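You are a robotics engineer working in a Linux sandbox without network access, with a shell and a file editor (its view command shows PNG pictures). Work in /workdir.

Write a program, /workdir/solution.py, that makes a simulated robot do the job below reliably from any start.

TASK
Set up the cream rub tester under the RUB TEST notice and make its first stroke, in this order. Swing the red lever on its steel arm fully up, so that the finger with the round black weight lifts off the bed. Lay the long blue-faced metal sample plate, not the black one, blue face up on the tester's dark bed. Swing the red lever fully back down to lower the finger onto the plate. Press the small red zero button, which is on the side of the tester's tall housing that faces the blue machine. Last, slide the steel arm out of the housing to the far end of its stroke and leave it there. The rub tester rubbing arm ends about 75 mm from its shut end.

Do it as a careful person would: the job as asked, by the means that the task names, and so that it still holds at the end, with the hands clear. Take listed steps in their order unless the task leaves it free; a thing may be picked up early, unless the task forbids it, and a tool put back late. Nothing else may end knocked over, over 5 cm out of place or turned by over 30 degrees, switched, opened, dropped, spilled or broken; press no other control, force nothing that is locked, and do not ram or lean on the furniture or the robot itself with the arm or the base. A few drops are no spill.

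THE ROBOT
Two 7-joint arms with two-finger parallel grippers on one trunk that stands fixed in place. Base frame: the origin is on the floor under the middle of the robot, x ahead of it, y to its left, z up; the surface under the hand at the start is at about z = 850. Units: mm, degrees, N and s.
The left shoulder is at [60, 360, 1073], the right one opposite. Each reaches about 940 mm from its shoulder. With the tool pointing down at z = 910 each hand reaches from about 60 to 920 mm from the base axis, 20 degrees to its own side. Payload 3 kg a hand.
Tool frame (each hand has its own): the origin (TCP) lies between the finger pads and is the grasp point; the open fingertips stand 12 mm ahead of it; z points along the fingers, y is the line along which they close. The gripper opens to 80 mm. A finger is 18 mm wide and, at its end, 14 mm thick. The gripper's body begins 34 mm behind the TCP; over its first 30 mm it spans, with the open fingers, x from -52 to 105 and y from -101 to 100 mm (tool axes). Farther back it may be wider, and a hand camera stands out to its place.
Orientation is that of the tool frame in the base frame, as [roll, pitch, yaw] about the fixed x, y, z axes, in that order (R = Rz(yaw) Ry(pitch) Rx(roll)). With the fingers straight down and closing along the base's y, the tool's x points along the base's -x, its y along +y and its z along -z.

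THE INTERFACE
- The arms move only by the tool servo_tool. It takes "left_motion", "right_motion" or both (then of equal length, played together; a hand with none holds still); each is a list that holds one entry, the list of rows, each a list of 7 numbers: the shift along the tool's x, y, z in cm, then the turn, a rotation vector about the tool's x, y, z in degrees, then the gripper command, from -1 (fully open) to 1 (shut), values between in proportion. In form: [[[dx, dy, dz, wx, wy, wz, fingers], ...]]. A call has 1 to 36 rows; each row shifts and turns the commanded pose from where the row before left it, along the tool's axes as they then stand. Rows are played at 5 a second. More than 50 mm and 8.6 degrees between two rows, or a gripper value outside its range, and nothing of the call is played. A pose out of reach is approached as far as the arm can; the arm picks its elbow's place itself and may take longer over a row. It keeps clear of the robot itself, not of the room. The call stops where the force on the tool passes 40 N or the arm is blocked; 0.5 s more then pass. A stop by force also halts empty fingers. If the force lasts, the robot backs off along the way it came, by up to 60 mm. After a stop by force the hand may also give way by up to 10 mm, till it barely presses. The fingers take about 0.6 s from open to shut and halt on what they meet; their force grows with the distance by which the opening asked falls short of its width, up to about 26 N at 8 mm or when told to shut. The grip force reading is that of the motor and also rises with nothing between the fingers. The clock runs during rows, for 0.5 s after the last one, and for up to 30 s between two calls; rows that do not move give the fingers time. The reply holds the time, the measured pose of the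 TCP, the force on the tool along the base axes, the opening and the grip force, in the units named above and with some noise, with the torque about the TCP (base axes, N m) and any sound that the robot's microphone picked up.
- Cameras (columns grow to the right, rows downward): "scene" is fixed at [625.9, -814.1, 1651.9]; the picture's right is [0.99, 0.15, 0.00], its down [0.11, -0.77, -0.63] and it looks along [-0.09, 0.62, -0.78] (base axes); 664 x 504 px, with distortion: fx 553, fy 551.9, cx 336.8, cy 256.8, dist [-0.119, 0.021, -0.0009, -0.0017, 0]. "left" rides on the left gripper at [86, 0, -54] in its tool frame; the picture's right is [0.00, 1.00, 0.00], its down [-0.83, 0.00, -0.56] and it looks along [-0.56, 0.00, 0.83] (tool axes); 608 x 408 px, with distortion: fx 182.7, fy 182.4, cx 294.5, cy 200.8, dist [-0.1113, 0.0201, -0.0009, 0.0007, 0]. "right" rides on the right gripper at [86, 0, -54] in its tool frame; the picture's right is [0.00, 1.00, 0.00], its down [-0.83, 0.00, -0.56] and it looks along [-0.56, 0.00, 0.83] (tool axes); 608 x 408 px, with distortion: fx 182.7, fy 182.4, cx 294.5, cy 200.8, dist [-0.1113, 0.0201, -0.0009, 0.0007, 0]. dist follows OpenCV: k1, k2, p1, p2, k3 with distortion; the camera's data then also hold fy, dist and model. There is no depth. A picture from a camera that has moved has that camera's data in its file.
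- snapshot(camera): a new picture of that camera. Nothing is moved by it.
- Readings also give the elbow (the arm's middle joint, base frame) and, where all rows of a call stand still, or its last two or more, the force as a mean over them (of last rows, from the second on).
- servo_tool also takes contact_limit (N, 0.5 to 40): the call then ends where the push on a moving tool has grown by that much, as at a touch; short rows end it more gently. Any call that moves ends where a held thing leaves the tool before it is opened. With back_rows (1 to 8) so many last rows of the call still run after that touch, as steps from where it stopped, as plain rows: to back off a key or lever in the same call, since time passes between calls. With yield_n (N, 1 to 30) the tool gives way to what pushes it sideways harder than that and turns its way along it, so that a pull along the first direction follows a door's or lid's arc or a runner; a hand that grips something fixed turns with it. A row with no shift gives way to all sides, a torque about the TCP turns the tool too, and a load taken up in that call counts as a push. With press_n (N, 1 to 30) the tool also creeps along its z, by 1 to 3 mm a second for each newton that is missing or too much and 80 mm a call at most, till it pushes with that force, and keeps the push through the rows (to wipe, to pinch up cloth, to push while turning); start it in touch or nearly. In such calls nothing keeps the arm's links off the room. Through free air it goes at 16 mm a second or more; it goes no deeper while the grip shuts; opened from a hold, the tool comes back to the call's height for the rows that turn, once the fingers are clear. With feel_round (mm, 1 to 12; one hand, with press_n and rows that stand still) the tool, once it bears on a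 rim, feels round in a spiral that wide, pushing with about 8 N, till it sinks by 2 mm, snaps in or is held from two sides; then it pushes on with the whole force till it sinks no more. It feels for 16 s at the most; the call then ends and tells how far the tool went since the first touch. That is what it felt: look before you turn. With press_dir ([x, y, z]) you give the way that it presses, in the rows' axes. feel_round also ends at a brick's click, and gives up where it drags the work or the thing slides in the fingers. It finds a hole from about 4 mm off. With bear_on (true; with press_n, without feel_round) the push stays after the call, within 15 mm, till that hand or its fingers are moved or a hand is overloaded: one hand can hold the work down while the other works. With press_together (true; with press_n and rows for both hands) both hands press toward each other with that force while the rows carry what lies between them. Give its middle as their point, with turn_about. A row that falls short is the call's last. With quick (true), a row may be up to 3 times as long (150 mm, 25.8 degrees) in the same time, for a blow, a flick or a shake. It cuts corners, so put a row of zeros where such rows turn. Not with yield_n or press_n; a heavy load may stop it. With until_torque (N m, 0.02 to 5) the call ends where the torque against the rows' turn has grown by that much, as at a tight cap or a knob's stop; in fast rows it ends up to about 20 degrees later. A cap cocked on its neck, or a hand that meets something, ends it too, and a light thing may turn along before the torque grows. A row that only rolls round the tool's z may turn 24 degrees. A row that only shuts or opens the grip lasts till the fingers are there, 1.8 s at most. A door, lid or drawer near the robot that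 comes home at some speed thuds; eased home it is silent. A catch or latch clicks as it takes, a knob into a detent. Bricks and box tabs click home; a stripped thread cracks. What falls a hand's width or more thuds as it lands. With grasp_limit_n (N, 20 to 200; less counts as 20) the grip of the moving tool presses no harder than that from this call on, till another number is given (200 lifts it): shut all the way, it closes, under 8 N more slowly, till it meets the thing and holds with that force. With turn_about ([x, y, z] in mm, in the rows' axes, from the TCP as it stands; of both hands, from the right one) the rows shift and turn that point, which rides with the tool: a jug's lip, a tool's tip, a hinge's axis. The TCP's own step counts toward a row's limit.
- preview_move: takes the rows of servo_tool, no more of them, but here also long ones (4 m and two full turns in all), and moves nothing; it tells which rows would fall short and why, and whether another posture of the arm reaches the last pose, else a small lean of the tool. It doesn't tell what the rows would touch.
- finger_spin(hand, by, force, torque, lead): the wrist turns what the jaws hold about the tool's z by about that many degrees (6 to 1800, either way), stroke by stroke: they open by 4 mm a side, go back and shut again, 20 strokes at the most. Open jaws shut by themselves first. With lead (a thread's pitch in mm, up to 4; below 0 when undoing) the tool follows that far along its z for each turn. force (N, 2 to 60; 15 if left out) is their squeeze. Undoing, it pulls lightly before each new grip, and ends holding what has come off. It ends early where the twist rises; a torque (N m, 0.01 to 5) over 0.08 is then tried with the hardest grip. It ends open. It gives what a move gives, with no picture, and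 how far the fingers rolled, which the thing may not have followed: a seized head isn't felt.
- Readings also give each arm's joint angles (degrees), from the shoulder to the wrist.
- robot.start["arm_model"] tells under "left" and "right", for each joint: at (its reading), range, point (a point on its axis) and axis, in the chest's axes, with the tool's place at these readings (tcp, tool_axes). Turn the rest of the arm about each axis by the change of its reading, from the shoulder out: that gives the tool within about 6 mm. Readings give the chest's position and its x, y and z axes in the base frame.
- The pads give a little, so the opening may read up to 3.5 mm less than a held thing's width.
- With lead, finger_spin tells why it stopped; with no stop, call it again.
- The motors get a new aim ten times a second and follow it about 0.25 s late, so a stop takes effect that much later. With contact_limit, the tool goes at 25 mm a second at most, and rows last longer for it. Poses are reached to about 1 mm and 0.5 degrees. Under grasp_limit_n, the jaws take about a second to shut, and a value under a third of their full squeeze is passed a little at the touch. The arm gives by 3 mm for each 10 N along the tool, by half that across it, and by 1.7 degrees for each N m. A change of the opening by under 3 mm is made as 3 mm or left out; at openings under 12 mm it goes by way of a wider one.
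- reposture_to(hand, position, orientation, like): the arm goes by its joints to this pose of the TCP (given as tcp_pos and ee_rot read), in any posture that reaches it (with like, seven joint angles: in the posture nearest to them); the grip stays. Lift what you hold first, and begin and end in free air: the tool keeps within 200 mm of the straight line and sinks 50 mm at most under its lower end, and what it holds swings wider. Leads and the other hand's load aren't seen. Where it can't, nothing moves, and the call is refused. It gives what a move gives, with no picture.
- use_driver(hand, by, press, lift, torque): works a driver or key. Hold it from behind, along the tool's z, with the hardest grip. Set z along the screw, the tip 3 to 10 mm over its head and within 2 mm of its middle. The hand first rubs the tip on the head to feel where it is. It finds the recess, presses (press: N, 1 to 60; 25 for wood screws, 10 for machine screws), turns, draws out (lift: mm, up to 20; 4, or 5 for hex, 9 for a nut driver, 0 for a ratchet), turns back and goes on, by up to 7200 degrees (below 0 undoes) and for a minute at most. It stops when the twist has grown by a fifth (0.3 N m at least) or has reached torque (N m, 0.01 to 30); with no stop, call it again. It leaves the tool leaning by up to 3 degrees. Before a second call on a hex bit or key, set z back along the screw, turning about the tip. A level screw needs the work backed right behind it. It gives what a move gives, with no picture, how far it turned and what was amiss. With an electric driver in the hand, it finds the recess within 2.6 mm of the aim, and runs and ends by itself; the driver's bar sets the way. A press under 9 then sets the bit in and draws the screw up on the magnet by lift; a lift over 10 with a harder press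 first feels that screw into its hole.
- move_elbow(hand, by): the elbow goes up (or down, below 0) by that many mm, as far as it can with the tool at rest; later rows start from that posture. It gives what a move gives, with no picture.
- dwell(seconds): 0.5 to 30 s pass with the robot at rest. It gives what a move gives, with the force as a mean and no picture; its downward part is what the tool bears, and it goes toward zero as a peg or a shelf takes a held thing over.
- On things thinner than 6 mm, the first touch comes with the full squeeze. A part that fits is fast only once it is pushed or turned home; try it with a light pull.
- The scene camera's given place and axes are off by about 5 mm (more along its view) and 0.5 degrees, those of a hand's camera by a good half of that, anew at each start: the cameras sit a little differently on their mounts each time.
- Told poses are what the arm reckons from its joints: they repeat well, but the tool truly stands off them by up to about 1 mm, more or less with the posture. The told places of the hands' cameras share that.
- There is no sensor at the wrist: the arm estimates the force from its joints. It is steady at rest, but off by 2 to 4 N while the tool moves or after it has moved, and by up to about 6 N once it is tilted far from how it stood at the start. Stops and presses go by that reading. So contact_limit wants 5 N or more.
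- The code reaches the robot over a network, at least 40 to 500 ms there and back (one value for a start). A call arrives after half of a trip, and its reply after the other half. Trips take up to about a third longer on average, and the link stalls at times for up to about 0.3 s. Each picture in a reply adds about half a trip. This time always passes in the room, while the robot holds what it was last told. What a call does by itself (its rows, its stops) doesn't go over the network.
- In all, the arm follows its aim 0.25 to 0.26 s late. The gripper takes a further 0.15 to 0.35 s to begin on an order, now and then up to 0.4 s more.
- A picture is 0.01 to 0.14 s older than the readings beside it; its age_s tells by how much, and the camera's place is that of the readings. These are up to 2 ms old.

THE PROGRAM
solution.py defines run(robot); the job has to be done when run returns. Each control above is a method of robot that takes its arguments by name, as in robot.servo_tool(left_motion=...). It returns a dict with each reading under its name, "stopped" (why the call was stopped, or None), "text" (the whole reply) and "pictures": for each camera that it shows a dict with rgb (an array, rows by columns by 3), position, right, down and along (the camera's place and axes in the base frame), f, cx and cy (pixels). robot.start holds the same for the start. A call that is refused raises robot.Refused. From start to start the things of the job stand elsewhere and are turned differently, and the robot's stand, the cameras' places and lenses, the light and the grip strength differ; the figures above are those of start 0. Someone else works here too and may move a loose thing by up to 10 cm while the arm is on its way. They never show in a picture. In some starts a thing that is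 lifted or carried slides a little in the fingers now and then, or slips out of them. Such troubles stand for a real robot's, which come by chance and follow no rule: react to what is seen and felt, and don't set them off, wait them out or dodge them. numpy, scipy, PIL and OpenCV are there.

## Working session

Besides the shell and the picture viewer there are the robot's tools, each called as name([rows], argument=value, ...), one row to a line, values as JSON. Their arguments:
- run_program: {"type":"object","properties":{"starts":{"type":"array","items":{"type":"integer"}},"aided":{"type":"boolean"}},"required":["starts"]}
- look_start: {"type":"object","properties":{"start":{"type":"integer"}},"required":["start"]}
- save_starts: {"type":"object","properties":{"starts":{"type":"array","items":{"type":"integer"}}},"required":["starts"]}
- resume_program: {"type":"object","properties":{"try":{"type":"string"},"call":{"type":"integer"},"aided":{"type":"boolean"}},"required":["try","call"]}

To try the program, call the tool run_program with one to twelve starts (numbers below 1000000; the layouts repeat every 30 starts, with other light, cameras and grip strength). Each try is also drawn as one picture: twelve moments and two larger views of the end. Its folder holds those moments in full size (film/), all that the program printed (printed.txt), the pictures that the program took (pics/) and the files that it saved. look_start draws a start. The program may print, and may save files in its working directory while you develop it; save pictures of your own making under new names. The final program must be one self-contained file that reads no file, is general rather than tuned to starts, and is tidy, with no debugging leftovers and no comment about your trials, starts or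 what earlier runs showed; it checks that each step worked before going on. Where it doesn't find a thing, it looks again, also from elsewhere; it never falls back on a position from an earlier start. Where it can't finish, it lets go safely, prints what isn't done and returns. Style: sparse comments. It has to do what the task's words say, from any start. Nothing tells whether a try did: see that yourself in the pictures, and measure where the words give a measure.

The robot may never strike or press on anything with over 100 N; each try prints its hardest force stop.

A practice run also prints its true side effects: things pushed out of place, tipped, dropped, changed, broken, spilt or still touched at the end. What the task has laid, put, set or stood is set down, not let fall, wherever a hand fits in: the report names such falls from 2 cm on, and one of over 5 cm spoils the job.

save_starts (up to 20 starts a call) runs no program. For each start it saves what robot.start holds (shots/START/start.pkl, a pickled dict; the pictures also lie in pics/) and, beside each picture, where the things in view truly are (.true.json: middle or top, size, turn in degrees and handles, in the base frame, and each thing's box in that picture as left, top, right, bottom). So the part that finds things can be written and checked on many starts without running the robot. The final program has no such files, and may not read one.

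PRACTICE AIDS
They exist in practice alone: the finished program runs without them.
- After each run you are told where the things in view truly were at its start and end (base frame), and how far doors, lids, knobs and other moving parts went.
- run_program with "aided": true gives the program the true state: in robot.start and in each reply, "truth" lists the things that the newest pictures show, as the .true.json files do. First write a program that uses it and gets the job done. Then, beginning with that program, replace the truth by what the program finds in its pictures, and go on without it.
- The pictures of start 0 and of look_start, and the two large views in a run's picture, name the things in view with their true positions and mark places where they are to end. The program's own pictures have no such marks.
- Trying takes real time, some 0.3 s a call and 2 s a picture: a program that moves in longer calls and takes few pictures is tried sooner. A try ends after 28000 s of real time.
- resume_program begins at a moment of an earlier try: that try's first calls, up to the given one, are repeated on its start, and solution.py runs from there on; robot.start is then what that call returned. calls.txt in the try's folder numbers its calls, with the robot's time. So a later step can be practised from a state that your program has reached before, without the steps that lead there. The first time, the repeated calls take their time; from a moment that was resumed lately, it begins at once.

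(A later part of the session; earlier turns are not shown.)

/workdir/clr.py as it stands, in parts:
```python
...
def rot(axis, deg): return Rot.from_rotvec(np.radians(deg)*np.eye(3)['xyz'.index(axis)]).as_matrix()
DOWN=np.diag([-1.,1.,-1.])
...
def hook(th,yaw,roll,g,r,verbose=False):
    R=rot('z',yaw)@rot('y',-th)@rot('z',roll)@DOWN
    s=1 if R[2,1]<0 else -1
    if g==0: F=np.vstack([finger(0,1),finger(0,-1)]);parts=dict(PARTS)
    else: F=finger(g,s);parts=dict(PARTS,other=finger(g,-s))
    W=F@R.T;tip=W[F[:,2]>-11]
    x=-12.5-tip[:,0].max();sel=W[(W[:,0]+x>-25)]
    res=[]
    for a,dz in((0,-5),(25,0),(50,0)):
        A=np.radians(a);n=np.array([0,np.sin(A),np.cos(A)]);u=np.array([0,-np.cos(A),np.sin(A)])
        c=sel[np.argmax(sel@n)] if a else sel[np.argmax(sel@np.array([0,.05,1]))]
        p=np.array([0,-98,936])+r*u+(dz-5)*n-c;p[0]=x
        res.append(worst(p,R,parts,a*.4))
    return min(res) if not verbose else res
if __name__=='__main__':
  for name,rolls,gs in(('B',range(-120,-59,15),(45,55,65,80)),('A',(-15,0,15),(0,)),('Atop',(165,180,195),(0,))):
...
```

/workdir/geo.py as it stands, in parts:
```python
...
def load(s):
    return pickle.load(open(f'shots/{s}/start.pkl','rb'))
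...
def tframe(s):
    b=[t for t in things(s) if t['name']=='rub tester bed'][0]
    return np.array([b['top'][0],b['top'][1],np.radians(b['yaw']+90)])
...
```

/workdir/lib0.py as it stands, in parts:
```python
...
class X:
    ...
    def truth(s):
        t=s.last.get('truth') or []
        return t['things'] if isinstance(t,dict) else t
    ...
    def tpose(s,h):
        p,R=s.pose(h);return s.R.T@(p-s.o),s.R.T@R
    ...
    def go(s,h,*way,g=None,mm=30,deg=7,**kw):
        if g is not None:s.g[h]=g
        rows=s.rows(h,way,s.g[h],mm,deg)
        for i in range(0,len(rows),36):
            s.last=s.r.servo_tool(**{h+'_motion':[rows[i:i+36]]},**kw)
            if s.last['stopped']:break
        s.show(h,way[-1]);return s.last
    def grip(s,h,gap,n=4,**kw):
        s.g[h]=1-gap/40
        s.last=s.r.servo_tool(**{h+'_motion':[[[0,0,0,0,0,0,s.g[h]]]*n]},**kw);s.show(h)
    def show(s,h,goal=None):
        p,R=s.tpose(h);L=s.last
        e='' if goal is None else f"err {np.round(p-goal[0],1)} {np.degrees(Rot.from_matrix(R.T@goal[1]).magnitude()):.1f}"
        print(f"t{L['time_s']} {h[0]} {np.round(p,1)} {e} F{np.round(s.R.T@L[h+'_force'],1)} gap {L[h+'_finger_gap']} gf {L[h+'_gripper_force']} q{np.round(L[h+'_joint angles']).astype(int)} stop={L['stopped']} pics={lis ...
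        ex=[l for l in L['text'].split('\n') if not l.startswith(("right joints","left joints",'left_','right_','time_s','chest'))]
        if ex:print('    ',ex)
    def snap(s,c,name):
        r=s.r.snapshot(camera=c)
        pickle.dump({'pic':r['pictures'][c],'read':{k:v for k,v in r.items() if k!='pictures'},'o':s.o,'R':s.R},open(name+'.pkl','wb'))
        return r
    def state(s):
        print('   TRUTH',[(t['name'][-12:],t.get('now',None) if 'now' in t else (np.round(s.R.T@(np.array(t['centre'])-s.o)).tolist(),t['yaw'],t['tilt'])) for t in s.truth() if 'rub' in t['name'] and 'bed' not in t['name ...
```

```bash
cd /workdir
sed -i "s/stop={L\['stopped'\]} pics=.*\")/stop={(L['stopped'] or '')[:75]}\")/; s/if ex:print/ex=[l[:160] for l in ex if not l.startswith('stop')]\n        if ex:print/" lib0.py
python3 - <<'E'
s=open('/workdir/lib0.py').read()
i=s.index('    def state')
s=s[:i]+'''    def now(s,n):
        return [t['now'] for t in s.truth() if n in t['name']]
    def state(s):
        print('   TRUTH',{k:s.now(k) for k in('lever','finger','rubbing','zero','crank')},[(np.round(s.R.T@(np.array(t['centre'])-s.o)).tolist(),t['yaw'],t['tilt']) for t in s.truth() if 'plate' in t['name']])
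def hookpose(a,r=45,dz=0,X=-12.5,th=45,yaw=-5,roll=-75,g=55):
    R=rot('z',yaw)@rot('y',-th)@rot('z',roll)@DOWN
    s=1 if R[2,1]<0 else -1
    F=np.array([[x,s*g/2,z] for x in(-9,9) for z in np.arange(-10,12.1,.5)]);W=F@R.T
    x=X-W[:,0].max();sel=W[W[:,0]+x>-24+(X+12.5)]
    A=np.radians(a);n=np.array([0,np.sin(A),np.cos(A)]);u=np.array([0,-np.cos(A),np.sin(A)])
    p=np.array([0,-98,936])+r*u+(dz-5)*n-sel[np.argmax(sel@n)];p[0]=x
    return p,R
'''
open('/workdir/lib0.py','w').write(s)
E
cat > e3.py <<'E'
def run(robot):
    x=X(robot);h='right'
    p,_=x.tpose('left');x.go('left',((-330,p[1],1170),DOWN),((-330,520,1170),DOWN))
    C=rot('z',-90)@DOWN
    p,B=hookpose(0,dz=-6)
    x.go(h,((-100,-140,1080),rot('z',-80)@DOWN),g=1-55/40)
    x.go(h,(p+[-45,0,60],B),(p+[-25,0,0],B));x.snap('right','a')
    x.go(h,(p,B),mm=5,contact_limit=8)
    for a in range(0,66,6):
        x.go(h,hookpose(a),mm=3);x.state()
        if x.last['stopped'] or np.linalg.norm(x.last['right_force'])>22:break
    x.snap('right','b')
    p,_=hookpose(a,dz=-8)
    x.go(h,(p,B),(p+[-40,0,0],B),mm=10);x.state()
    x.last=robot.dwell(seconds=3);x.snap('right','c');x.state()
    x.go(h,((-150,-100,1060),rot('z',-80)@DOWN))
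    x.go(h,((-100,-100,1060),DOWN),g=-1);x.snap('right','d')
    u=np.array([np.cos(np.radians(135)),np.sin(np.radians(135)),0]);G=rot('z',-45)@DOWN
    c=np.array([-212,301,863.])+38*u
    x.go(h,((-240,200,1000),G),(c+[0,0,70],G));x.snap('right','e')
    x.go(h,(c+[0,0,15],G));x.go(h,(c-[0,0,5],G),mm=2,contact_limit=5)
    p,_=x.tpose(h);c[2]=p[2]+1.;x.go(h,(c,G));x.grip(h,0,6);x.snap('right','f')
    x.go(h,(c+[0,0,50],G),mm=10);x.last=robot.dwell(seconds=1);x.show(h);x.snap('right','g');x.state()
    zb=c[2]+30
    x.go(h,((-180,120,zb+20),G),((-110,38,zb+8),C));x.snap('right','h');x.state()
    x.go(h,((0,38,zb+8),C),mm=8,contact_limit=6);x.snap('right','i');x.state()
    x.go(h,((0,38,zb-6),C),mm=2,contact_limit=6);x.grip(h,75);x.state()
    x.go(h,((0,45,960),C));x.snap('right','j');x.state()
    x.go(h,((-90,40,1040),C),((-66,-140,1040),C),g=-1)
    for a in range(50,-15,-8):
        A=np.radians(a);p=np.array([-66,-98-9-40*np.cos(A)+5*np.sin(A),936+12+40*np.sin(A)+5*np.cos(A)])
        x.go(h,(p,C),mm=5);x.state()
        if x.last['stopped'] or np.linalg.norm(x.last['right_force'])>18:break
    x.go(h,((-66,-140,1060),C));x.snap('right','k');x.state()
    x.go(h,((-60,-250,1100),DOWN),g=1)
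    K=rot('x',40)@rot('z',90)@DOWN
    tip=12*K[:,2]-9*K[:,0]
    x.go(h,((0,-380,1060),K),(np.array([0,-340,970])-tip,K));x.snap('right','l')
    for y in(-324,-322,-320,-318,-316,-314):
        x.go(h,(np.array([0,y,970])-tip,K),mm=4);x.state()
        if np.linalg.norm(x.last['right_force'])>18:break
    x.go(h,((0,-370,990),K),((0,-370,1090),K));x.state()
    S=rot('x',15)@C
    x.go(h,((-60,-200,1120),DOWN),((-7,-112,1080),S),g=1-60/40)
    x.go(h,((-7,-112,990),S));x.snap('right','m')
    x.go(h,((-7,-112,944),S),mm=6,contact_limit=6);x.grip(h,0,6);x.snap('right','n')
    for y in(10,30,50,65,72,76,80,84,88,92):
        x.go(h,((-7,-112+y,944),S),mm=5);x.state()
        if x.last['stopped'] or np.linalg.norm(x.last['right_force'])>25:break
    x.grip(h,60);p,_=x.tpose(h);x.go(h,(p+[0,0,110],S));x.go(h,((-100,-80,1080),DOWN),g=-1);x.snap('right','o');x.state()
E
cat lib0.py e3.py > solution.py
```

```text
(no output)
```

run_program(starts=[0], aided=true)

```text
start 0: the program ran to its end; ended at 112 s after 74 calls; force stops 0; side effects: none; picture: runs/006_start0/film.png
truly, at the start (base frame, mm): rub tester lift lever middle [627.0, -238.0, 936.0], turned to -0.0 degrees (shut 0.0, open 50.0); rub sample plate middle [433.0, 191.0, 853.0], turned 135.0 degrees; rub tester bed top [645.0, -110.0, 880.0], turned -90.0 degrees; rub tester zero button middle [645.0, -428.0, 970.0], slid to -0.0 (shut 0.0, open 4.0); rub tester rubbing arm middle [645.0, -285.0, 935.0], slid to 0.0 (shut 0.0, open 85.0); rub tester weighted finger middle [645.0, -170.0, 966.0], slid to -0.0 (shut 0.0, open 20.0); rub tester crank middle [570.0, -365.0, 923.0], turned to 0.0 degrees (shut 0.0, open 360.0); hinge cycler power switch middle [553.0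, -680.0, 905.0], turned to 0.0 degrees (shut 0.0, open 90.0); hinge cycler guard middle [665.0, -790.0, 1036.0], turned to -0.0 degrees (shut 0.0, open 85.0); rub sample plate middle [425.0, -349.0, 853.0], turned -90.0 degrees; hinge cycler flex button middle [557.0, -770.0, 912.0], slid to -0.0 (shut 0.0, open 4.0); knee hinge with black pads middle [475.0, -735.0, 856.0], turned -90.0 degrees; knee hinge with blue pads middle [420.0, -735.0, 856.0], turned -90.0 degrees
truly, at the end (base frame, mm): rub tester lift lever middle [627.0, -153.0, 937.0], turned to 1.6 degrees (shut 0.0, open 50.0); rub sample plate middle [609.0, -111.0, 883.0], turned 89.0 degrees; rub tester bed top [645.0, -110.0, 880.0], turned -90.0 degrees; rub tester zero button middle [645.0, -428.0, 970.0], slid to -0.0 (shut 0.0, open 4.0); rub tester rubbing arm middle [645.0, -200.0, 935.0], slid to 85.0 (shut 0.0, open 85.0); rub tester weighted finger middle [645.0, -85.0, 966.0], slid to -0.0 (shut 0.0, open 20.0); rub tester crank middle [570.0, -365.0, 923.0], turned to 0.0 degrees (shut 0.0, open 360.0); rub sample plate middle [425.0, -349.0, 853.0], turned -90.0 degrees; shade card middle [445.0, 390.0, 852.0], turned -90.0 degrees; shade card middle [445.0, 530.0, 852.0], turned -90.0 degrees
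truly, parts that move: rub tester lift lever turns from 0 (shut) to 50 (open) degrees: -0 at the start, -0 to 2.1 on the way, 1.6 at the end; rub tester zero button slides from 0 (shut) to 4 (open) mm: -0 at the start, -0 to 4 on the way, -0 at the end; rub tester rubbing arm slides from 0 (shut) to 85 (open) mm: 0 at the start, 0 to 85 on the way, 85 at the end; rub tester weighted finger slides from 0 (shut) to 20 (open) mm: -0 at the start, -0 to -0 on the way, -0 at the end; rub tester crank turns from 0 (shut) to 360 (open) degrees: 0 at the start, 0 to 0 on the way, 0 at the end; hinge cycler power switch turns from 0 (shut) to 90 (open) degrees: 0 at the start, 0 to 0 on the way, 0 at the end; hinge cycler guard turns from 0 (shut) to 85 (open) degrees: -0 at the start, -0 to -0 on the way, -0 at the end; hinge cycler flex button slides from 0 (shut) to 4 (open) mm: -0 at the start, -0 to -0 on the way, -0 at the end
1.3] gap 33.8 gf 25.4 q[ 32  19 -16 115  28  46  88] stop=
   TRUTH {'lever': [1.6], 'finger': [-0.0], 'rubbing': [65.2], 'zero': [-0.0], 'crank': [0.0]} [([-36.0, -1.0, 883.0], 89.0, 0), ([-220.0, -239.0, 853.0], -90.0, 0)]
t100.4 r [ -6.9 -40.1 944.2] err [ 0.1 -0.1  0.2] 0.1 F[ 0.2 -0.9 -1. ] gap 33.8 gf 25.6 q[ 32  19 -16 115  28  46  88] stop=
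   TRUTH {'lever': [1.6], 'finger': [-0.0], 'rubbing': [72.2], 'zero': [-0.0], 'crank': [0.0]} [([-36.0, -1.0, 883.0], 89.0, 0), ([-220.0, -239.0, 853.0], -90.0, 0)]
t101.2 r [ -6.9 -35.8 944.1] err [0.1 0.2 0.1] 0.1 F[ 2.1  0.2 -1.2] gap 33.8 gf 26.2 q[ 32  19 -16 114  28  46  88] stop=
   TRUTH {'lever': [1.6], 'finger': [-0.0], 'rubbing': [76.4], 'zero': [-0.0], 'crank': [0.0]} [([-36.0, -1.0, 883.0], 89.0, 0), ([-220.0, -239.0, 853.0], -90.0, 0)]
t101.9 r [ -7.1 -31.5 944. ] err [-0.1  0.5  0. ] 0.1 F[ 3.4 -0.4  2. ] gap 33.8 gf 25.8 q[ 33  19 -16 114  28  46  89] stop=
   TRUTH {'lever': [1.6], 'finger': [-0.0], 'rubbing': [80.7], 'zero': [-0.0], 'crank': [0.0]} [([-36.0, -1.0, 883.0], 89.0, 0), ([-220.0, -239.0, 853.0], -90.0, 0)]
t102.7 r [ -7.1 -28.7 944. ] err [-0.1 -0.7  0. ] 0.1 F[ 2.1 -1.2  3.6] gap 34.1 gf 25.8 q[ 33  20 -16 114  28  46  89] stop=
   TRUTH {'lever': [1.6], 'finger': [-0.0], 'rubbing': [83.6], 'zero': [-0.0], 'crank': [0.0]} [([-36.0, -1.0, 883.0], 89.0, 0), ([-220.0, -239.0, 853.0], -90.0, 0)]
t103.4 r [ -6.9 -27.1 944.1] err [ 0.1 -3.1  0.1] 0.0 F[-0.5 -7.   1.8] gap 33.8 gf 26.0 q[ 33  20 -15 114  28  46  90] stop=
   TRUTH {'lever': [1.6], 'finger': [-0.0], 'rubbing': [85.0], 'zero': [-0.0], 'crank': [0.0]} [([-36.0, -1.0, 883.0], 89.0, 0), ([-220.0, -239.0, 853.0], -90.0, 0)]
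t104.4 r [ -6.9 -27.1 944.1] err [ 0.1 -7.1  0.1] 0.1 F[ -4.5 -21.4   3.5] gap 33.8 gf 26.0 q[ 33  20 -15 114  27  46  90] stop=
   TRUTH {'lever': [1.6], 'finger': [-0.0], 'rubbing': [85.0], 'zero': [-0.0], 'crank': [0.0]} [([-36.0, -1.0, 883.0], 89.0, 0), ([-220.0, -239.0, 853.0], -90.0, 0)]
t107.0 r [ -6.9 -27.1 944.1]  F[ 0.3 -0.5 -1. ] gap 59.8 gf 0.0 q[ 33  20 -15 114  27  46  90] stop=
t108.3 r [  -7.5  -16.2 1053.9] err [-0.6 10.9 -0.2] 0.2 F[ 1.   0.5 -2.8] gap 59.8 gf 0.1 q[ 34  12 -17 108  21  58  98] stop=
t111.7 r [ -99.   -81.  1079.4] err [ 1.  -1.  -0.6] 0.3 F[ 1.2  0.8 -0.1] gap 80.0 gf 0.1 q[ 32  -6 -13 124  -2  62  20] stop=
   TRUTH {'lever': [1.6], 'finger': [-0.0], 'rubbing': [85.0], 'zero': [-0.0], 'crank': [0.0]} [([-36.0, -1.0, 883.0], 89.0, 0), ([-220.0, -239.0, 853.0], -90.0, 0)]
```

```bash
cd /workdir; sed -e 's/\[(\[-212.*//; s/, (\[-220.*//' -e "s/'crank': \[0.0\]//" runs/006_start0/printed.txt | cut -c1-150 | head -48
```

```text
t5.6 l [-330.5  521.1 1170. ] err [-0.5  1.1  0. ] 0.2 F[-0.5 -1.  -2.3] gap 80.0 gf 0.1 q[ 21 -61 -20 149 -18  91  10] stop=
t8.8 r [ -99.6 -139.4 1080.7] err [0.4 0.6 0.7] 0.3 F[ 0.3  0.  -0.9] gap 54.9 gf 0.0 q[-20 -10  31 127   6  62  88] stop=
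t11.5 r [ -27.5 -129.   939.5] err [ 0.  -0.   0.2] 0.4 F[0.9 0.1 0.7] gap 54.9 gf 0.0 q[-104  -27  117  146  -10  -21  115] stop=
t13.1 r [  -2.3 -129.6  938.4] err [ 0.2 -0.6 -0.9] 0.3 F[ 0.9 -0.6  1. ] gap 54.9 gf 0.1 q[-114  -26  127  141   -3  -19  107] stop=
t14.3 r [  -3.2 -128.6  944.9] err [-0.7  0.4 -0.4] 0.4 F[-0.4 -2.1 -2.2] gap 55.2 gf 1.0 q[-113  -25  126  141   -3  -18  106] stop=
   TRUTH {'lever': [0.0], 'finger': [-0.0], 'rubbing': [-0.0], 'zero': [-0.0], } 
t15.2 r [  -3.1 -128.8  946.7] err [-0.6  0.5 -3.3] 0.1 F[ -2.4   0.9 -12.3] gap 57.0 gf 4.3 q[-112  -25  125  142   -2  -18  106] stop=
   TRUTH {'lever': [0.0], 'finger': [-0.0], 'rubbing': [-0.0], 'zero': [-0.0], } 
t16.9 r [  -4.  -129.5  950.2] err [-1.5 -0.5 -4.6] 0.2 F[ -4.1   2.1 -21.8] gap 58.6 gf 8.8 q[-111  -24  124  142   -2  -17  106] stop=
   TRUTH {'lever': [1.7], 'finger': [-0.0], 'rubbing': [-0.0], 'zero': [-0.0], } 
t18.6 r [ -40.5 -131.5  955.8] err [ 2.  -0.8  8.9] 0.4 F[0.5 0.  0.4] gap 55.2 gf 0.0 q[-100  -21  116  149    5  -19  100] stop=
   TRUTH {'lever': [2.1], 'finger': [-0.0], 'rubbing': [-0.0], 'zero': [-0.0], } 
   TRUTH {'lever': [2.1], 'finger': [-0.0], 'rubbing': [-0.0], 'zero': [-0.0], } 
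t24.1 r [-150.2  -99.4 1060. ] err [-0.2  0.6  0. ] 0.2 F[ 1.2 -1.  -1.5] gap 55.2 gf 0.1 q[-38 -24  53 135  22  62  82] stop=
t27.1 r [ -99.4  -99.4 1060. ] err [0.6 0.6 0. ] 0.2 F[-0.2  0.4 -0.1] gap 80.0 gf 0.1 q[-29  -8  45 127   7  59  12] stop=
t31.2 r [-237.3  328.1  931.7] err [ 1.6  0.2 -1.3] 0.3 F[ 0.9 -1.2 -1.5] gap 80.0 gf 0.0 q[ 31  35  33  96 -23  56 118] stop=
t32.3 r [-237.4  327.4  878.6] err [ 1.5 -0.5  0.6] 0.2 F[1.3 0.6 0.7] gap 80.0 gf 0.1 q[ 39  37  22  98 -18  49 115] stop=
t35.0 r [-238.8  327.6  862.3] err [ 0.1 -0.3  4.3] 0.2 F[0.4 0.  1.8] gap 80.0 gf 0.1 q[ 43  38  19  98 -16  47 114] stop=stopped in row 11 (right ha
t35.8 r [-238.5  327.6  863.5] err [ 0.4 -0.3  0.2] 0.5 F[ 0.5 -0.6 -0.5] gap 80.0 gf 0.1 q[ 42  38  19  98 -16  47 113] stop=
t37.9 r [-239.   328.5  863.4]  F[ 0.2  0.  -0.2] gap 54.6 gf 26.0 q[ 42  38  19  97 -16  47 113] stop=
t39.5 r [-239.1  327.3  912.9] err [-0.2 -0.6 -0.4] 0.3 F[ 0.6  0.3 -2.8] gap 54.6 gf 26.2 q[ 42  33  20  98 -14  52 112] stop=
t41.1 r [-239.2  327.3  912.9]  F[ 0.4  0.1 -2.5] gap 54.6 gf 25.7 q[ 42  33  20  98 -14  52 112] stop=
   TRUTH {'lever': [2.1], 'finger': [], 'rubbing': [-0.0], 'zero': [-0.0], 'crank': []} 
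t44.8 r [-111.4   37.5  901.6] err [-1.4 -0.5  0.3] 0.3 F[-0.1  0.2 -3. ] gap 54.6 gf 25.8 q[ 40  15  -9 126   4  38 119] stop=
   TRUTH {'lever': [2.1], 'finger': [-0.0], 'rubbing': [-0.0], 'zero': [-0.0], } [([-112.0, -1.0, 892.0], 89.0, 1)
t49.0 r [-33.2  37.7 901. ] err [-33.2  -0.3  -0.3] 0.8 F[ 0.6  0.3 -1.9] gap 54.6 gf 25.6 q[ 36  25 -10 111   6  45 114] stop=stopped in row 11 (righ
   TRUTH {'lever': [2.1], 'finger': [-0.0], 'rubbing': [-0.0], 'zero': [-0.0], } [([-35.0, -1.0, 891.0], 88.0, 0)
t50.3 r [-32.3  37.9 901. ] err [-32.3  -0.1  13.7] 0.8 F[-1.5 -0.1 -1.7] gap 54.6 gf 25.8 q[ 36  25 -10 111   6  44 114] stop=stopped in row 3 (right
t52.0 r [-31.6  37.2 901.8]  F[-1.3  0.  -0.4] gap 74.7 gf 0.0 q[ 36  25  -9 111   6  44 114] stop=
   TRUTH {'lever': [2.1], 'finger': [-0.0], 'rubbing': [0.0], 'zero': [-0.0], } [([-36.0, -1.0, 883.0], 89.0, 0)
t53.2 r [ -0.1  45.5 959.8] err [-0.1  0.5 -0.2] 0.4 F[-0.5 -0.7 -1.3] gap 74.7 gf 0.1 q[ 36  25 -10 101   5  54 114] stop=
   TRUTH {'lever': [2.1], 'finger': [-0.0], 'rubbing': [0.0], 'zero': [-0.0], } [([-36.0, -1.0, 883.0], 89.0, 0)
t56.2 r [ -66.1 -140.4 1039.4] err [-0.1 -0.4 -0.6] 0.5 F[ 0.4  1.  -0.7] gap 79.7 gf 0.0 q[ 29  -1 -17 125   0  56 102] stop=
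t59.2 r [ -66.8 -128.6  982.1] err [-0.8  0.3  0.2] 0.4 F[ 1.1 -0.2  1.1] gap 79.7 gf 0.0 q[ 29   4 -16 128   1  48 103] stop=
   TRUTH {'lever': [2.1], 'finger': [-0.0], 'rubbing': [0.0], 'zero': [-0.0], } [([-36.0, -1.0, 883.0], 89.0, 0)
t60.1 r [ -66.1 -133.5  978.2] err [-0.1 -0.1 -0.3] 0.4 F[ 0.2  1.6 -0.4] gap 79.7 gf 0.1 q[ 29   4 -16 128   1  48 102] stop=
   TRUTH {'lever': [2.1], 'finger': [-0.0], 'rubbing': [0.0], 'zero': [-0.0], } [([-36.0, -1.0, 883.0], 89.0, 0)
t61.1 r [ -65.7 -137.6  974.5] err [ 0.3 -0.2 -0. ] 0.4 F[-0.4  1.5  0. ] gap 79.7 gf 0.1 q[ 28   4 -16 128   2  47 100] stop=
   TRUTH {'lever': [2.1], 'finger': [-0.0], 'rubbing': [0.0], 'zero': [-0.0], } [([-36.0, -1.0, 883.0], 89.0, 0)
t62.0 r [ -65.7 -140.8  970.7] err [ 0.3 -0.   0.7] 0.3 F[0.1 0.7 1.2] gap 79.7 gf 0.0 q[ 28   5 -16 129   2  47 101] stop=
   TRUTH {'lever': [2.1], 'finger': [-0.0], 'rubbing': [0.0], 'zero': [-0.0], } [([-36.0, -1.0, 883.0], 89.0, 0)
t63.0 r [ -66.1 -143.7  965. ] err [-0.1 -0.2 -0.1] 0.6 F[-0.4  0.3 -0.6] gap 79.7 gf 0.1 q[ 28   5 -17 130   2  45 100] stop=
   TRUTH {'lever': [2.1], 'finger': [-0.0], 'rubbing': [0.0], 'zero': [-0.0], } [([-36.0, -1.0, 883.0], 89.0, 0)
t64.0 r [ -66.7 -144.8  959.7] err [-0.7  0.7 -0.2] 0.3 F[0.6 1.5 0.5] gap 79.7 gf 0.1 q[ 28   6 -17 130   2  45 100] stop=
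   TRUTH {'lever': [2.1], 'finger': [-0.0], 'rubbing': [0.0], 'zero': [-0.0], } [([-36.0, -1.0, 883.0], 89.0, 0)
t65.0 r [ -65.6 -146.6  956. ] err [0.4 0.2 1.6] 0.8 F[-2.8  2.5  5.6] gap 79.0 gf 0.1 q[ 28   6 -17 130   2  44 100] stop=
   TRUTH {'lever': [2.0], 'finger': [-0.0], 'rubbing': [-0.0], 'zero': [-0.0], } [([-36.0, -1.0, 883.0], 89.0, 0)
t66.0 r [ -65.4 -146.4  954.7] err [0.6 0.9 5.9] 1.3 F[-5.3  1.5 18.5] gap 78.7 gf 0.1 q[ 28   6 -17 131   2  42 100] stop=
```

```bash
cd /workdir; sed -n '56,78p' runs/006_start0/printed.txt | sed -e 's/\[(\[-36.*//' -e "s/'crank': \[0.0\]//; s/'lever.*'zero'/zero/" | cut -c1-140
python3 - <<'E'
import sys;sys.path.insert(0,'/workdir')
import clr,numpy as np
src=open('/workdir/clr.py').read().split("if __name__")[0].replace("p=np.array([0,-98,936])+r*u+(dz-5)*n-c;p[0]=x","c=c.copy();c[1]=sel[:,1].max() if a==0 else c[1];p=np.array([0,-98,936])+r*u+(dz-5)*n-c;p[0]=x")
exec(src)
for r in(42,47,52):
  for th in(40,45,50,55):
    b=max((hook(th,y,ro,g,r),y,ro,g) for y in range(-15,16,5) for ro in(-90,-82,-75,-68,-60) for g in(45,55,65,80))
    print(r,th,round(b[0][0],1),b[0][1:],b[1:])
E
```

```text
t77.2 r [   0.9 -336.8  972.9] err [ 0.9 -0.2 -0.5] 0.3 F[ 2.8 -1.7 -2.2] gap 0.0 gf 19.5 q[   9   25  -32  105   50   79 -134] stop=
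   TRUTH {zero: [-0.0], } 
t78.0 r [  -0.1 -334.9  974.3] err [-0.1 -0.3  0.9] 0.5 F[ 3.3 -2.9 -3.6] gap 0.0 gf 19.8 q[   9   24  -32  106   50   79 -134] stop=
   TRUTH {zero: [1.8], } 
t78.8 r [  -0.4 -332.8  973.6] err [-0.4 -0.2  0.2] 0.3 F[ 2.5 -4.7 -1.3] gap 0.0 gf 19.8 q[   9   24  -32  106   50   79 -134] stop=
     ['heard: click']
   TRUTH {zero: [4.0], } 
t79.5 r [  -0.4 -332.7  973.6] err [-0.4 -2.1  0.2] 0.4 F[ 0.7 -8.  -1. ] gap 0.0 gf 19.8 q[   9   24  -32  106   50   79 -134] stop=
   TRUTH {zero: [4.0], } 
t80.5 r [  -0.4 -332.6  973.5] err [-0.4 -4.   0.1] 0.4 F[ -0.4 -14.   -1.3] gap 0.0 gf 19.7 q[   9   24  -32  106   50   79 -134] stop=
   TRUTH {zero: [4.0], } 
t82.2 r [   1.1 -363.6 1088.8] err [ 1.1  6.4 -1.2] 0.4 F[ 1.4 -0.8 -3.2] gap 0.0 gf 20.0 q[   7   20  -34   96   45   92 -127] stop=
   TRUTH {zero: [-0.0], } 
t88.2 r [  -7.4 -111.8 1079.6] err [-0.4  0.2 -0.4] 0.2 F[ 0.4 -1.2 -0.9] gap 60.5 gf 0.0 q[ 24   6 -15 110  19  62  90] stop=
t89.3 r [  -7.1 -112.   990.3] err [-0.1  0.   0.3] 0.2 F[ 0.3 -0.2 -0.7] gap 60.5 gf 0.1 q[ 29  13 -20 116  25  52  84] stop=
t91.8 r [  -6.6 -112.1  943.8] err [ 0.4 -0.1 -0.2] 0.2 F[ 0.2 -1.8 -0.2] gap 60.5 gf 0.0 q[ 28  17 -19 118  28  47  81] stop=
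t94.0 r [  -6.9 -112.   944. ]  F[ 0.2 -0.5 -0.5] gap 33.8 gf 25.8 q[ 28  17 -19 118  28  47  81] stop=
t95.2 r [  -6.9 -102.   944.1] err [0.1 0.  0.1] 0.2 F[-1.1 -0.1  0.4] gap 33.8 gf 26.4 q[ 29  17 -18 117  28  47  82] stop=
   TRUTH {zero: [-0.0], } 
t96.8 r [ -6.9 -82.1 944. ] err [ 0.1 -0.1  0. ] 0.1 F[-0.4 -2.4  0.7] gap 33.8 gf 26.0 q[ 30  18 -18 117  28  46  84] stop=
   TRUTH {zero: [-0.0], } 
t98.3 r [ -6.9 -61.8 944.1] err [0.1 0.2 0.1] 0.1 F[ 1.7 -2.1 -1.5] gap 33.8 gf 26.2 q[ 31  18 -17 116  28  46  86] stop=
   TRUTH {zero: [-0.0], } 
42 40 10.2 ('body', 'weight') (0, -68, 80)
42 45 9.9 ('box', 'housing') (-10, -68, 55)
42 50 11.9 ('box', 'housing') (-5, -68, 80)
42 55 15.8 ('box', 'housing') (-10, -68, 65)
47 40 9.3 ('body', 'weight') (-10, -60, 80)
47 45 9.3 ('other', 'arm') (-15, -60, 55)
47 50 11.3 ('body', 'weight') (-5, -60, 80)
47 55 13.1 ('body', 'weight') (-15, -60, 65)
52 40 7.3 ('box', 'housing') (0, -60, 80)
52 45 8.1 ('box', 'housing') (-10, -60, 80)
52 50 9.2 ('other', 'arm') (-15, -60, 55)
52 55 12.6 ('cam', 'weight') (-15, -60, 65)
```

```bash
cd /workdir
cat > p1_core.py <<'E'
"""Set up the rub tester and make its first stroke.

Equipment sizes are in the tester's frame (mm): origin on the floor under the middle of the bed,
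x from the operator's side to the wall, y from the housing to the bed's free end, z up.
"""
import cv2
import numpy as np
from scipy.optimize import least_squares
from scipy.spatial.transform import Rotation

BENCH, BED, BENCH_EDGE = 850.0, 880.0, -265.0
PIVOT = np.array([-18.0, -98.0, 936.0])
LEVER_UP = 50.0
BUTTON = np.array([0.0, -322.0, 970.0])
STROKE = 78.0
PLATE = np.array([160.0, 55.0, 7.0])
TIP = 12.0
OPEN = 80.0
DOWN = np.diag([-1.0, 1.0, -1.0])
UP = np.array([0.0, 0.0, 1.0])

TESTER = np.array([
    [(-58, -326, 850), (58, 98, 884)],
    [(-41, -324, 880), (41, -200, 1015)],
    [(-60, -271, 895), (-40, -239, 976)],
    [(-126, -265, 895), (-40, -245, 915)],
    [(-24, -200, 926), (10, -48, 944)],
    [(-24, -165, 926), (-12, -93, 990)],
    [(-26, -86, 946), (26, -34, 1006)],
], float)
FURNITURE = np.array([
    [(-78, 258, 850), (340, 900, 1280)],
    [(-100, 256, 1270), (340, 900, 1390)],
    [(-130, -900, 850), (200, -505, 1075)],
    [(335, -1500, 0), (400, 1500, 2500)],
], float)


class Unfinished(Exception):
    pass


def rot(axis, degrees):
    return Rotation.from_rotvec(np.radians(degrees) * np.eye(3)['xyz'.index(axis)]).as_matrix()


def rotvec(R):
    return Rotation.from_matrix(R).as_rotvec()


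def wrap(angle, period=360.0):
    return (angle + period / 2) % period - period / 2


def down(yaw=0.0):
    return rot('z', yaw) @ DOWN


class Pose:
    def __init__(self, p, R):
        self.p, self.R = np.array(p, float), R

    def __matmul__(self, other):
        return Pose(self.p + self.R @ other.p, self.R @ other.R)

    def __add__(self, shift):
        return Pose(self.p + shift, self.R)

    def __call__(self, points):
        return self.p + np.asarray(points, float) @ self.R.T

    def inv(self):
        return Pose(-self.R.T @ self.p, self.R.T)

    def at_height(self, z):
        return Pose([self.p[0], self.p[1], z], self.R)

    def apart(self, other):
        return np.linalg.norm(self.p - other.p), np.degrees(np.linalg.norm(rotvec(self.R.T @ other.R)))

    @property
    def yaw(self):
        return np.degrees(np.arctan2(self.R[1, 0], self.R[0, 0]))


def shell(lo, hi, step=14.0):
    axes = [np.linspace(a, b, int(np.ceil((b - a) / step)) + 1) for a, b in zip(lo, hi)]
    points = np.array(np.meshgrid(*axes)).reshape(3, -1).T
    return points[np.any(np.isclose(points, lo) | np.isclose(points, hi), axis=1)]


def distance(points, boxes):
    """Signed distance from each point to the nearest box."""
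    d = np.maximum(boxes[:, 0] - points[:, None], points[:, None] - boxes[:, 1])
    return (np.linalg.norm(np.maximum(d, 0), axis=2) + np.minimum(d.max(axis=2), 0)).min(axis=1)


HAND_BODY = np.vstack([
    shell((-22, -101, -105), (22, 101, -34)),
    shell((-53, -18, -88), (-22, 18, -50)),
    shell((72, -16, -86), (114, 16, -44)),
    shell((-64, -64, -155), (45, 64, -105), 22.0),
])


def hand_points(gap):
    finger = np.vstack([shell((-9, 0, -10), (9, 14, TIP)), shell((-10, 4, -34), (10, 26, -22))]) + (0, gap / 2, 0)
    return np.vstack([HAND_BODY, finger, finger * (1, -1, 1)])


class Chain:
    """Kinematics of one arm in the base frame."""

    def __init__(self, start, side):
        model = start['arm_model'][side]
        chest = Pose(start['chest position'], np.array(start['chest axes']).T)
        self.zero = np.array(model['at'], float)
        self.low, self.high = np.array(model['range'], float).T
        self.points = chest(model['point'])
        self.axes = np.array(model['axis']) @ chest.R.T
        self.axes /= np.linalg.norm(self.axes, axis=1)[:, None]
        self.tool = chest @ Pose(model['tcp'], Rotation.from_matrix(np.array(model['tool_axes']).T).as_matrix())

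    def forward(self, q):
        turns = Rotation.from_rotvec(self.axes * np.radians(q - self.zero)[:, None]).as_matrix()
        moved, points, axes = Pose(np.zeros(3), np.eye(3)), [], []
        for point, axis, turn in zip(self.points, self.axes, turns):
            points.append(moved(point))
            axes.append(moved.R @ axis)
            moved = moved @ Pose(point - turn @ point, turn)
        return moved @ self.tool, np.array(points), np.array(axes)

    def inverse(self, goal, q, rounds=30):
        """Joints near q that reach the goal, and by how much they miss it (mm)."""
        q = np.array(q, float)
        for _ in range(rounds):
            tool, points, axes = self.forward(q)
            error = np.r_[goal.p - tool.p, 200 * rotvec(goal.R @ tool.R.T)]
            miss = np.linalg.norm(error)
            if miss < 0.5:
                break
            jacobian = np.vstack([np.cross(axes, tool.p - points).T, 200 * axes.T])
            for _ in range(2):
                step = np.degrees(jacobian.T @ np.linalg.solve(jacobian @ jacobian.T + 100 * np.eye(6), error))
                step *= min(1.0, 20 / (np.abs(step).max() + 1e-9))
                jacobian[:, (q + step < self.low) | (q + step > self.high)] = 0
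            q = np.clip(q + step, self.low, self.high)
        return q, miss

    def spheres(self, q):
        """Centres and radii of balls that cover the links."""
        tool, points, axes = self.forward(q)
        wrist = points[5]
        parts = [(np.linspace(points[3], wrist, 9), 62),
                 (np.linspace(wrist - 75 * axes[5], wrist + 75 * axes[5], 5), 54),
                 (tool(np.linspace((0, 0, -150), (0, 0, -255), 4)), 48)]
        return np.vstack([c for c, _ in parts]), np.concatenate([np.full(len(c), r) for c, r in parts])


class Arm:
    """Moves one arm; poses are in the base frame."""

    def __init__(self, robot, side):
        self.robot, self.side = robot, side
        self.sign = 1 if side == 'left' else -1
        self.chain = Chain(robot.start, side)
        self.reply = robot.start
        self.aim = self.pose
        self.opening = OPEN

    def read(self, name):
        return np.array(self.reply[f'{self.side}_{name}'], float)

    @property
    def pose(self):
        return Pose(self.read('tcp_pos'), Rotation.from_euler('xyz', self.read('ee_rot'), degrees=True).as_matrix())

    @property
    def joints(self):
        return self.read('joint angles')

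    @property
    def gap(self):
        return float(self.read('finger_gap'))

    def swing_and_twist(self, pose):
        """Lean of the tool and its turn about the vertical, unwrapped to the range of the last joint."""
        z = pose.R[:, 2]
        axis = np.cross(-UP, z)
        swing = axis / max(np.linalg.norm(axis), 1e-9) * np.arccos(np.clip(-z[2], -1, 1))
        twist = Pose(pose.p, Rotation.from_rotvec(-swing).as_matrix() @ pose.R @ DOWN).yaw
        out = pose.p - self.chain.points[0]
        middle = np.degrees(np.arctan2(out[1], out[0])) - 45 * self.sign
        return swing, middle + wrap(twist - middle)

    def path(self, start, goals, mm, degrees):
        poses = []
        for goal in goals:
            (s0, t0), (s1, t1) = self.swing_and_twist(start), self.swing_and_twist(goal)
            if start.apart(goal)[1] < 15:
                t1 = t0 + wrap(t1 - t0)
            turn = np.degrees(np.linalg.norm(s1 - s0)) + abs(t1 - t0)
            count = int(max(1, np.ceil(start.apart(goal)[0] / mm), np.ceil(turn / degrees)))
            for f in np.arange(1, count + 1) / count:
                swing = Rotation.from_rotvec(s0 + f * (s1 - s0)).as_matrix()
                poses.append(Pose(start.p + f * (goal.p - start.p), swing @ down(t0 + f * (t1 - t0))))
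            start = goal
        return poses

    def play(self, poses, **options):
        """Runs through the poses, one a row; False if the robot stopped on the way."""
        for first in range(0, len(poses), 36):
            rows = []
            for pose in poses[first:first + 36]:
                step = self.aim.inv() @ pose
                rows.append([*(step.p / 10).tolist(), *np.degrees(rotvec(step.R)).tolist(), 1 - 2 * self.opening / OPEN])
                self.aim = pose
            self.reply = self.robot.servo_tool(**{self.side + '_motion': [rows]}, **options)
            if self.reply['stopped']:
                self.aim = self.pose
                return False
        return True

    def move(self, *goals, mm=30.0, degrees=7.0, **options):
        return self.play(self.path(self.aim, goals, mm, degrees), **options)

    def grip(self, opening):
        self.opening = float(opening)
        self.play([self.aim] * 4)

    def rest(self, seconds=0.5):
        self.reply = self.robot.dwell(seconds=seconds)
E
cat > reach.py <<'E'
exec(open('p1_core.py').read())
import geo,time
class Rb:pass
def frame(s):
    T=geo.tframe(s);return Pose([T[0],T[1],0],rot('z',np.degrees(T[2])))
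C=down(-90)
key={'hook':Pose((-2,-138,945),rot('z',-8)@rot('y',-48)@down(-68)),'lay':Pose((0,38,893),C),'lower':Pose((-68,-146,950),C),'button':Pose((0,-333,973),rot('x',40)@down(90)),
'slide':Pose((-7,-30,944),rot('x',15)@C),'v1':Pose((-60,-110,1080),down()),'v2':Pose((-20,10,1060),C),'v3':Pose((-30,-130,1090),down(70))}
if __name__=='__main__':
  seen=set()
  for s in range(30):
    T=frame(s);k=tuple(np.round(T.p))
    if k in seen:continue
    seen.add(k);r=Rb();r.start=geo.load(s)
    for side in('right','left'):
        a=Arm(r,side);out=[]
        for n,p in key.items():
            q=a.joints
            for w in a.path(a.pose,[T@p],100,30):q,m=a.chain.inverse(w,q)
            c,rad=a.chain.spheres(q);cl=(distance(T.inv()(c),FURNITURE)-rad).min()
            out.append(f"{n}:{m:.0f}/{q[3]:.0f},{q[5]:.0f},{q[6]:.0f}/{cl:.0f}")
        if side=='right' or s in(0,1,3):print(s,side[0],' '.join(out))
E
time python3 reach.py
```

```text
0 r hook:0/142,-21,108/228 lay:0/104,47,113/133 lower:0/130,44,105/222 button:0/107,73,-130/13 slide:0/115,42,102/236 v1:0/119,63,15/268 v2:0/103,64,118/169 v3:0/112,65,-57/280
0 l hook:0/72,33,18/181 lay:0/81,57,-46/51 lower:1/27,85,-38/188 button:260/16,104,-205/243 slide:0/31,94,-43/132 v1:6/33,91,49/155 v2:0/70,76,-45/63 v3:39/39,87,118/150
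1 r hook:0/110,-9,114/224 lay:0/52,69,114/136 lower:0/96,55,101/227 button:0/61,86,-118/-10 slide:0/73,60,98/230 v1:0/82,73,13/265 v2:0/54,82,113/159 v3:0/71,77,-60/274
1 l hook:40/17,42,-18/187 lay:41/25,77,-59/34 lower:91/12,85,-47/178 button:367/17,106,-207/248 slide:86/8,91,-55/113 v1:99/20,91,41/138 v2:59/24,89,-57/49 v3:112/8,87,110/133
2 r hook:0/129,-26,118/223 lay:0/101,48,100/109 lower:0/119,47,84/253 button:0/68,99,-135/18 slide:0/105,53,78/200 v1:0/109,65,-2/237 v2:0/99,65,100/134 v3:0/101,68,-76/248
3 r hook:0/56,13,88/250 lay:102/12,81,101/181 lower:33/14,88,89/249 button:150/34,85,-101/55 slide:87/13,84,95/252 v1:52/46,77,2/268 v2:102/21,89,99/190 v3:91/21,92,-68/280
3 l hook:0/118,38,50/104 lay:0/133,35,-55/54 lower:0/111,49,-34/133 button:128/31,113,-206/123 slide:0/114,61,-37/95 v1:0/109,65,56/112 v2:0/124,59,-45/57 v3:0/99,69,116/145
4 r hook:0/133,-22,118/223 lay:0/97,49,114/136 lower:0/122,46,101/227 button:0/89,82,-130/13 slide:0/106,47,97/228 v1:0/110,64,10/260 v2:0/95,67,117/167 v3:0/103,67,-63/270
5 r hook:0/120,6,-70/213 lay:0/120,41,95/100 lower:0/125,45,71/254 button:0/47,106,-135/18 slide:0/116,51,69/189 v1:0/117,63,-17/215 v2:0/116,61,87/113 v3:0/109,66,-89/233
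7 r hook:0/123,-19,110/227 lay:0/87,55,114/137 lower:0/111,50,96/234 button:0/65,92,-127/7 slide:0/95,53,93/220 v1:0/100,67,5/251 v2:0/86,70,111/155 v3:0/91,71,-69/260
9 r hook:0/121,-14,118/223 lay:0/76,58,111/130 lower:0/109,50,103/224 button:0/80,84,-125/5 slide:0/90,52,99/231 v1:0/96,68,14/267 v2:0/76,74,116/166 v3:0/88,72,-60/274
10 r hook:0/112,-11,105/231 lay:0/62,64,110/129 lower:0/98,54,96/233 button:0/52,91,-117/-10 slide:0/77,59,94/222 v1:0/85,72,9/257 v2:0/62,78,109/152 v3:0/74,76,-64/267
12 r hook:0/135,-24,74/272 lay:0/104,48,114/135 lower:0/122,46,90/242 button:0/74,89,-130/13 slide:0/109,49,88/213 v1:0/112,64,0/241 v2:0/102,65,107/147 v3:0/104,67,-72/255
20 r hook:0/151,-33,55/242 lay:0/124,39,107/122 lower:0/139,41,85/251 button:0/99,74,-114/-16 slide:0/127,44,78/200 v1:0/129,61,1/243 v2:0/121,60,102/138 v3:0/122,63,-70/258
24 r hook:0/122,-17,118/223 lay:0/82,56,115/139 lower:0/110,50,98/230 button:0/73,92,-129/12 slide:0/93,53,94/222 v1:0/99,67,8/256 v2:0/81,71,113/159 v3:0/90,71,-67/263
26 r hook:0/132,-18,119/223 lay:0/91,52,114/137 lower:0/120,47,105/222 button:0/95,76,-126/6 slide:0/103,47,100/233 v1:0/108,65,15/270 v2:0/91,68,114/162 v3:0/101,68,-57/280
29 r hook:0/132,11,-69/213 lay:0/130,37,100/109 lower:0/138,42,73/257 button:0/80,96,-143/18 slide:0/129,47,70/191 v1:0/129,61,-13/220 v2:0/126,59,89/116 v3:0/122,63,-84/238
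real	0m4.601s
user	0m4.149s
sys	0m0.203s
```

```bash
cd /workdir; cat > btn.py <<'E'
from reach import *
import itertools
T2=TESTER.copy();T2[1,0,1]=-313
pts=hand_points(0);tip=pts[pts[:,2]>11]
def bpose(sx,sy,tw):
    R=rot('x',sy)@rot('y',-sx)@down(tw)
    W=tip@R.T;w=np.exp((W[:,1]-W[:,1].max())/1.0);c=(W*w[:,None]).sum(0)/w.sum();c[1]=W[:,1].max()
    return Pose(BUTTON+(0,4,0)-c,R)
arms={}
for s,side in((3,'left'),(3,'right'),(1,'right'),(0,'right'),(2,'right'),(5,'right'),(20,'right')):
    r=Rb();r.start=geo.load(s);arms[s,side]=(Arm(r,side),frame(s))
res=[]
for sx,sy,tw in itertools.product((0,15,25,35,50,65,80),(10,15,20,25,30),(45,60,75,90,105,120)):
    P=bpose(sx,sy,tw);body=P(pts[pts[:,2]<-20])
    cl=distance(body,np.vstack([T2,FURNITURE])).min();cl=min(cl,body[:,2].min()-857)
    if cl<5:continue
    out=[]
    for (s,side),(a,T) in arms.items():
        q=a.joints
        for w in a.path(a.pose,[T@P],150,45):q,m=a.chain.inverse(w,q,20)
        c,rad=a.chain.spheres(q);l=(distance(T.inv()(c),np.vstack([T2,FURNITURE]))-rad).min()
        pt=a.chain.forward(q)[1];sl=719-np.linalg.norm(pt[5]-pt[0])
        out.append((m<1,f"{s}{side[0]}:"+(f"{sl:.0f}/{l:.0f}/{q[6]:.0f}" if m<1 else '-')))
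    if out[0][0] or out[1][0] or (cl>9 and sx in(15,25,35) and sy>=25):print(sx,sy,tw,f"cl {cl:.0f}",' '.join(o[1] for o in out))
E
time python3 btn.py
```

```text
15 25 90 cl 10 3l:- 3r:- 1r:88/46/-120 0r:226/64/-130 2r:111/69/-141 5r:83/69/-144 20r:209/39/-117
15 25 105 cl 12 3l:- 3r:- 1r:103/52/-137 0r:240/66/-146 2r:124/66/-158 5r:94/66/-161 20r:223/36/-129
15 30 90 cl 13 3l:- 3r:- 1r:83/35/-122 0r:219/52/-133 2r:102/52/-141 5r:71/53/-144 20r:200/24/-117
15 30 105 cl 16 3l:- 3r:- 1r:97/42/-139 0r:233/50/-149 2r:115/50/-158 5r:82/50/-161 20r:213/21/-128
15 30 120 cl 12 3l:- 3r:- 1r:98/41/-155 0r:233/47/-165 2r:115/47/-174 5r:81/47/-176 20r:213/10/-139
25 25 105 cl 11 3l:- 3r:- 1r:128/67/-145 0r:263/67/-157 2r:150/67/-165 5r:119/67/-168 20r:254/47/-125
25 30 90 cl 10 3l:- 3r:- 1r:111/52/-130 0r:244/52/-142 2r:131/52/-148 5r:98/52/-150 20r:234/39/-116
25 30 105 cl 13 3l:- 3r:- 1r:121/52/-147 0r:254/52/-159 2r:141/52/-165 5r:107/52/-167 20r:244/37/-125
25 30 120 cl 11 3l:- 3r:- 1r:127/47/-163 0r:259/47/-175 2r:145/48/-181 5r:110/47/-183 20r:247/32/-136
35 30 105 cl 11 3l:- 3r:- 1r:138/54/-157 0r:267/54/-172 2r:162/54/-172 5r:129/54/-174 20r:270/54/-122
35 30 120 cl 10 3l:- 3r:- 1r:147/48/-175 0r:276/48/-189 2r:170/48/-189 5r:135/48/-191 20r:277/48/-133
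50 25 105 cl 6 3l:8/62/-183 3r:-0/63/-127 1r:151/62/-184 0r:279/62/-201 2r:225/62/-152 5r:166/63/-191 20r:309/62/-116
50 30 120 cl 6 3l:1/66/-173 3r:4/67/-143 1r:159/66/-199 0r:297/66/-207 2r:231/66/-159 5r:165/66/-205 20r:307/66/-127
real	0m3.120s
user	0m3.112s
sys	0m0.113s
```

```bash
cd /workdir; cat > btn.py <<'E'
from reach import *
import itertools
T2=TESTER.copy();T2[1,0,1]=-313
def bpose(sx,sy,tw,gap):
    pts=hand_points(gap);tip=pts[pts[:,2]>11]
    R=rot('x',sy)@rot('y',-sx)@down(tw)
    if gap: tip=tip[np.sign(tip[:,1])==np.sign(R[0,1])]
    W=tip@R.T;w=np.exp((W[:,1]-W[:,1].max())/1.0);c=(W*w[:,None]).sum(0)/w.sum();c[1]=W[:,1].max()
    P=Pose(BUTTON+(0,4,0)-c,R)
    keep=(pts[:,2]<-20)|((np.sign(pts[:,1])!=np.sign(R[0,1]))&(gap>0))
    return P,P(pts[keep])
arms={}
for s,side in((3,'left'),(3,'right'),(1,'right'),(0,'right'),(2,'right'),(5,'right'),(20,'right')):
    r=Rb();r.start=geo.load(s);arms[s,side]=(Arm(r,side),frame(s))
res=[]
for sx,sy,tw,gap in itertools.product((15,25,35,45,55,65),(10,15,20,25,30),(60,75,90,105,120,-60,-75,-90,-105,-120),(0,80)):
    P,body=bpose(sx,sy,tw,gap)
    cl=distance(body,np.vstack([T2,FURNITURE])).min();cl=min(cl,body[:,2].min()-857)
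    if cl<7:continue
    out=[]
    for (s,side),(a,T) in arms.items():
        q=a.joints
        for w in a.path(a.pose,[T@P],150,45):q,m=a.chain.inverse(w,q,20)
        c,rad=a.chain.spheres(q);l=(distance(T.inv()(c),np.vstack([T2,FURNITURE]))-rad).min()
        pt=a.chain.forward(q)[1];sl=719-np.linalg.norm(pt[5]-pt[0])
        out.append((m<1 and sl>8,f"{s}{side[0]}:"+(f"{sl:.0f}/{l:.0f}/{q[6]:.0f}" if m<1 else '-')))
    if out[0][0] or out[1][0]:res.append((cl,f"{sx} {sy} {tw} g{gap} cl {cl:.0f} "+' '.join(o[1] for o in out)))
for r in sorted(res,reverse=True)[:22]:print(r[1])
E
time python3 btn.py
```

```text
45 30 105 g80 cl 8 3l:3/71/-186 3r:20/71/-131 1r:175/70/-182 0r:304/70/-198 2r:242/70/-152 5r:175/71/-190 20r:323/70/-119
45 30 -75 g80 cl 8 3l:2/71/-5 3r:17/71/37 1r:174/70/-3 0r:302/70/-19 2r:210/70/-8 5r:176/71/-9 20r:301/70/-6
real	0m4.447s
user	0m4.529s
sys	0m0.077s
```

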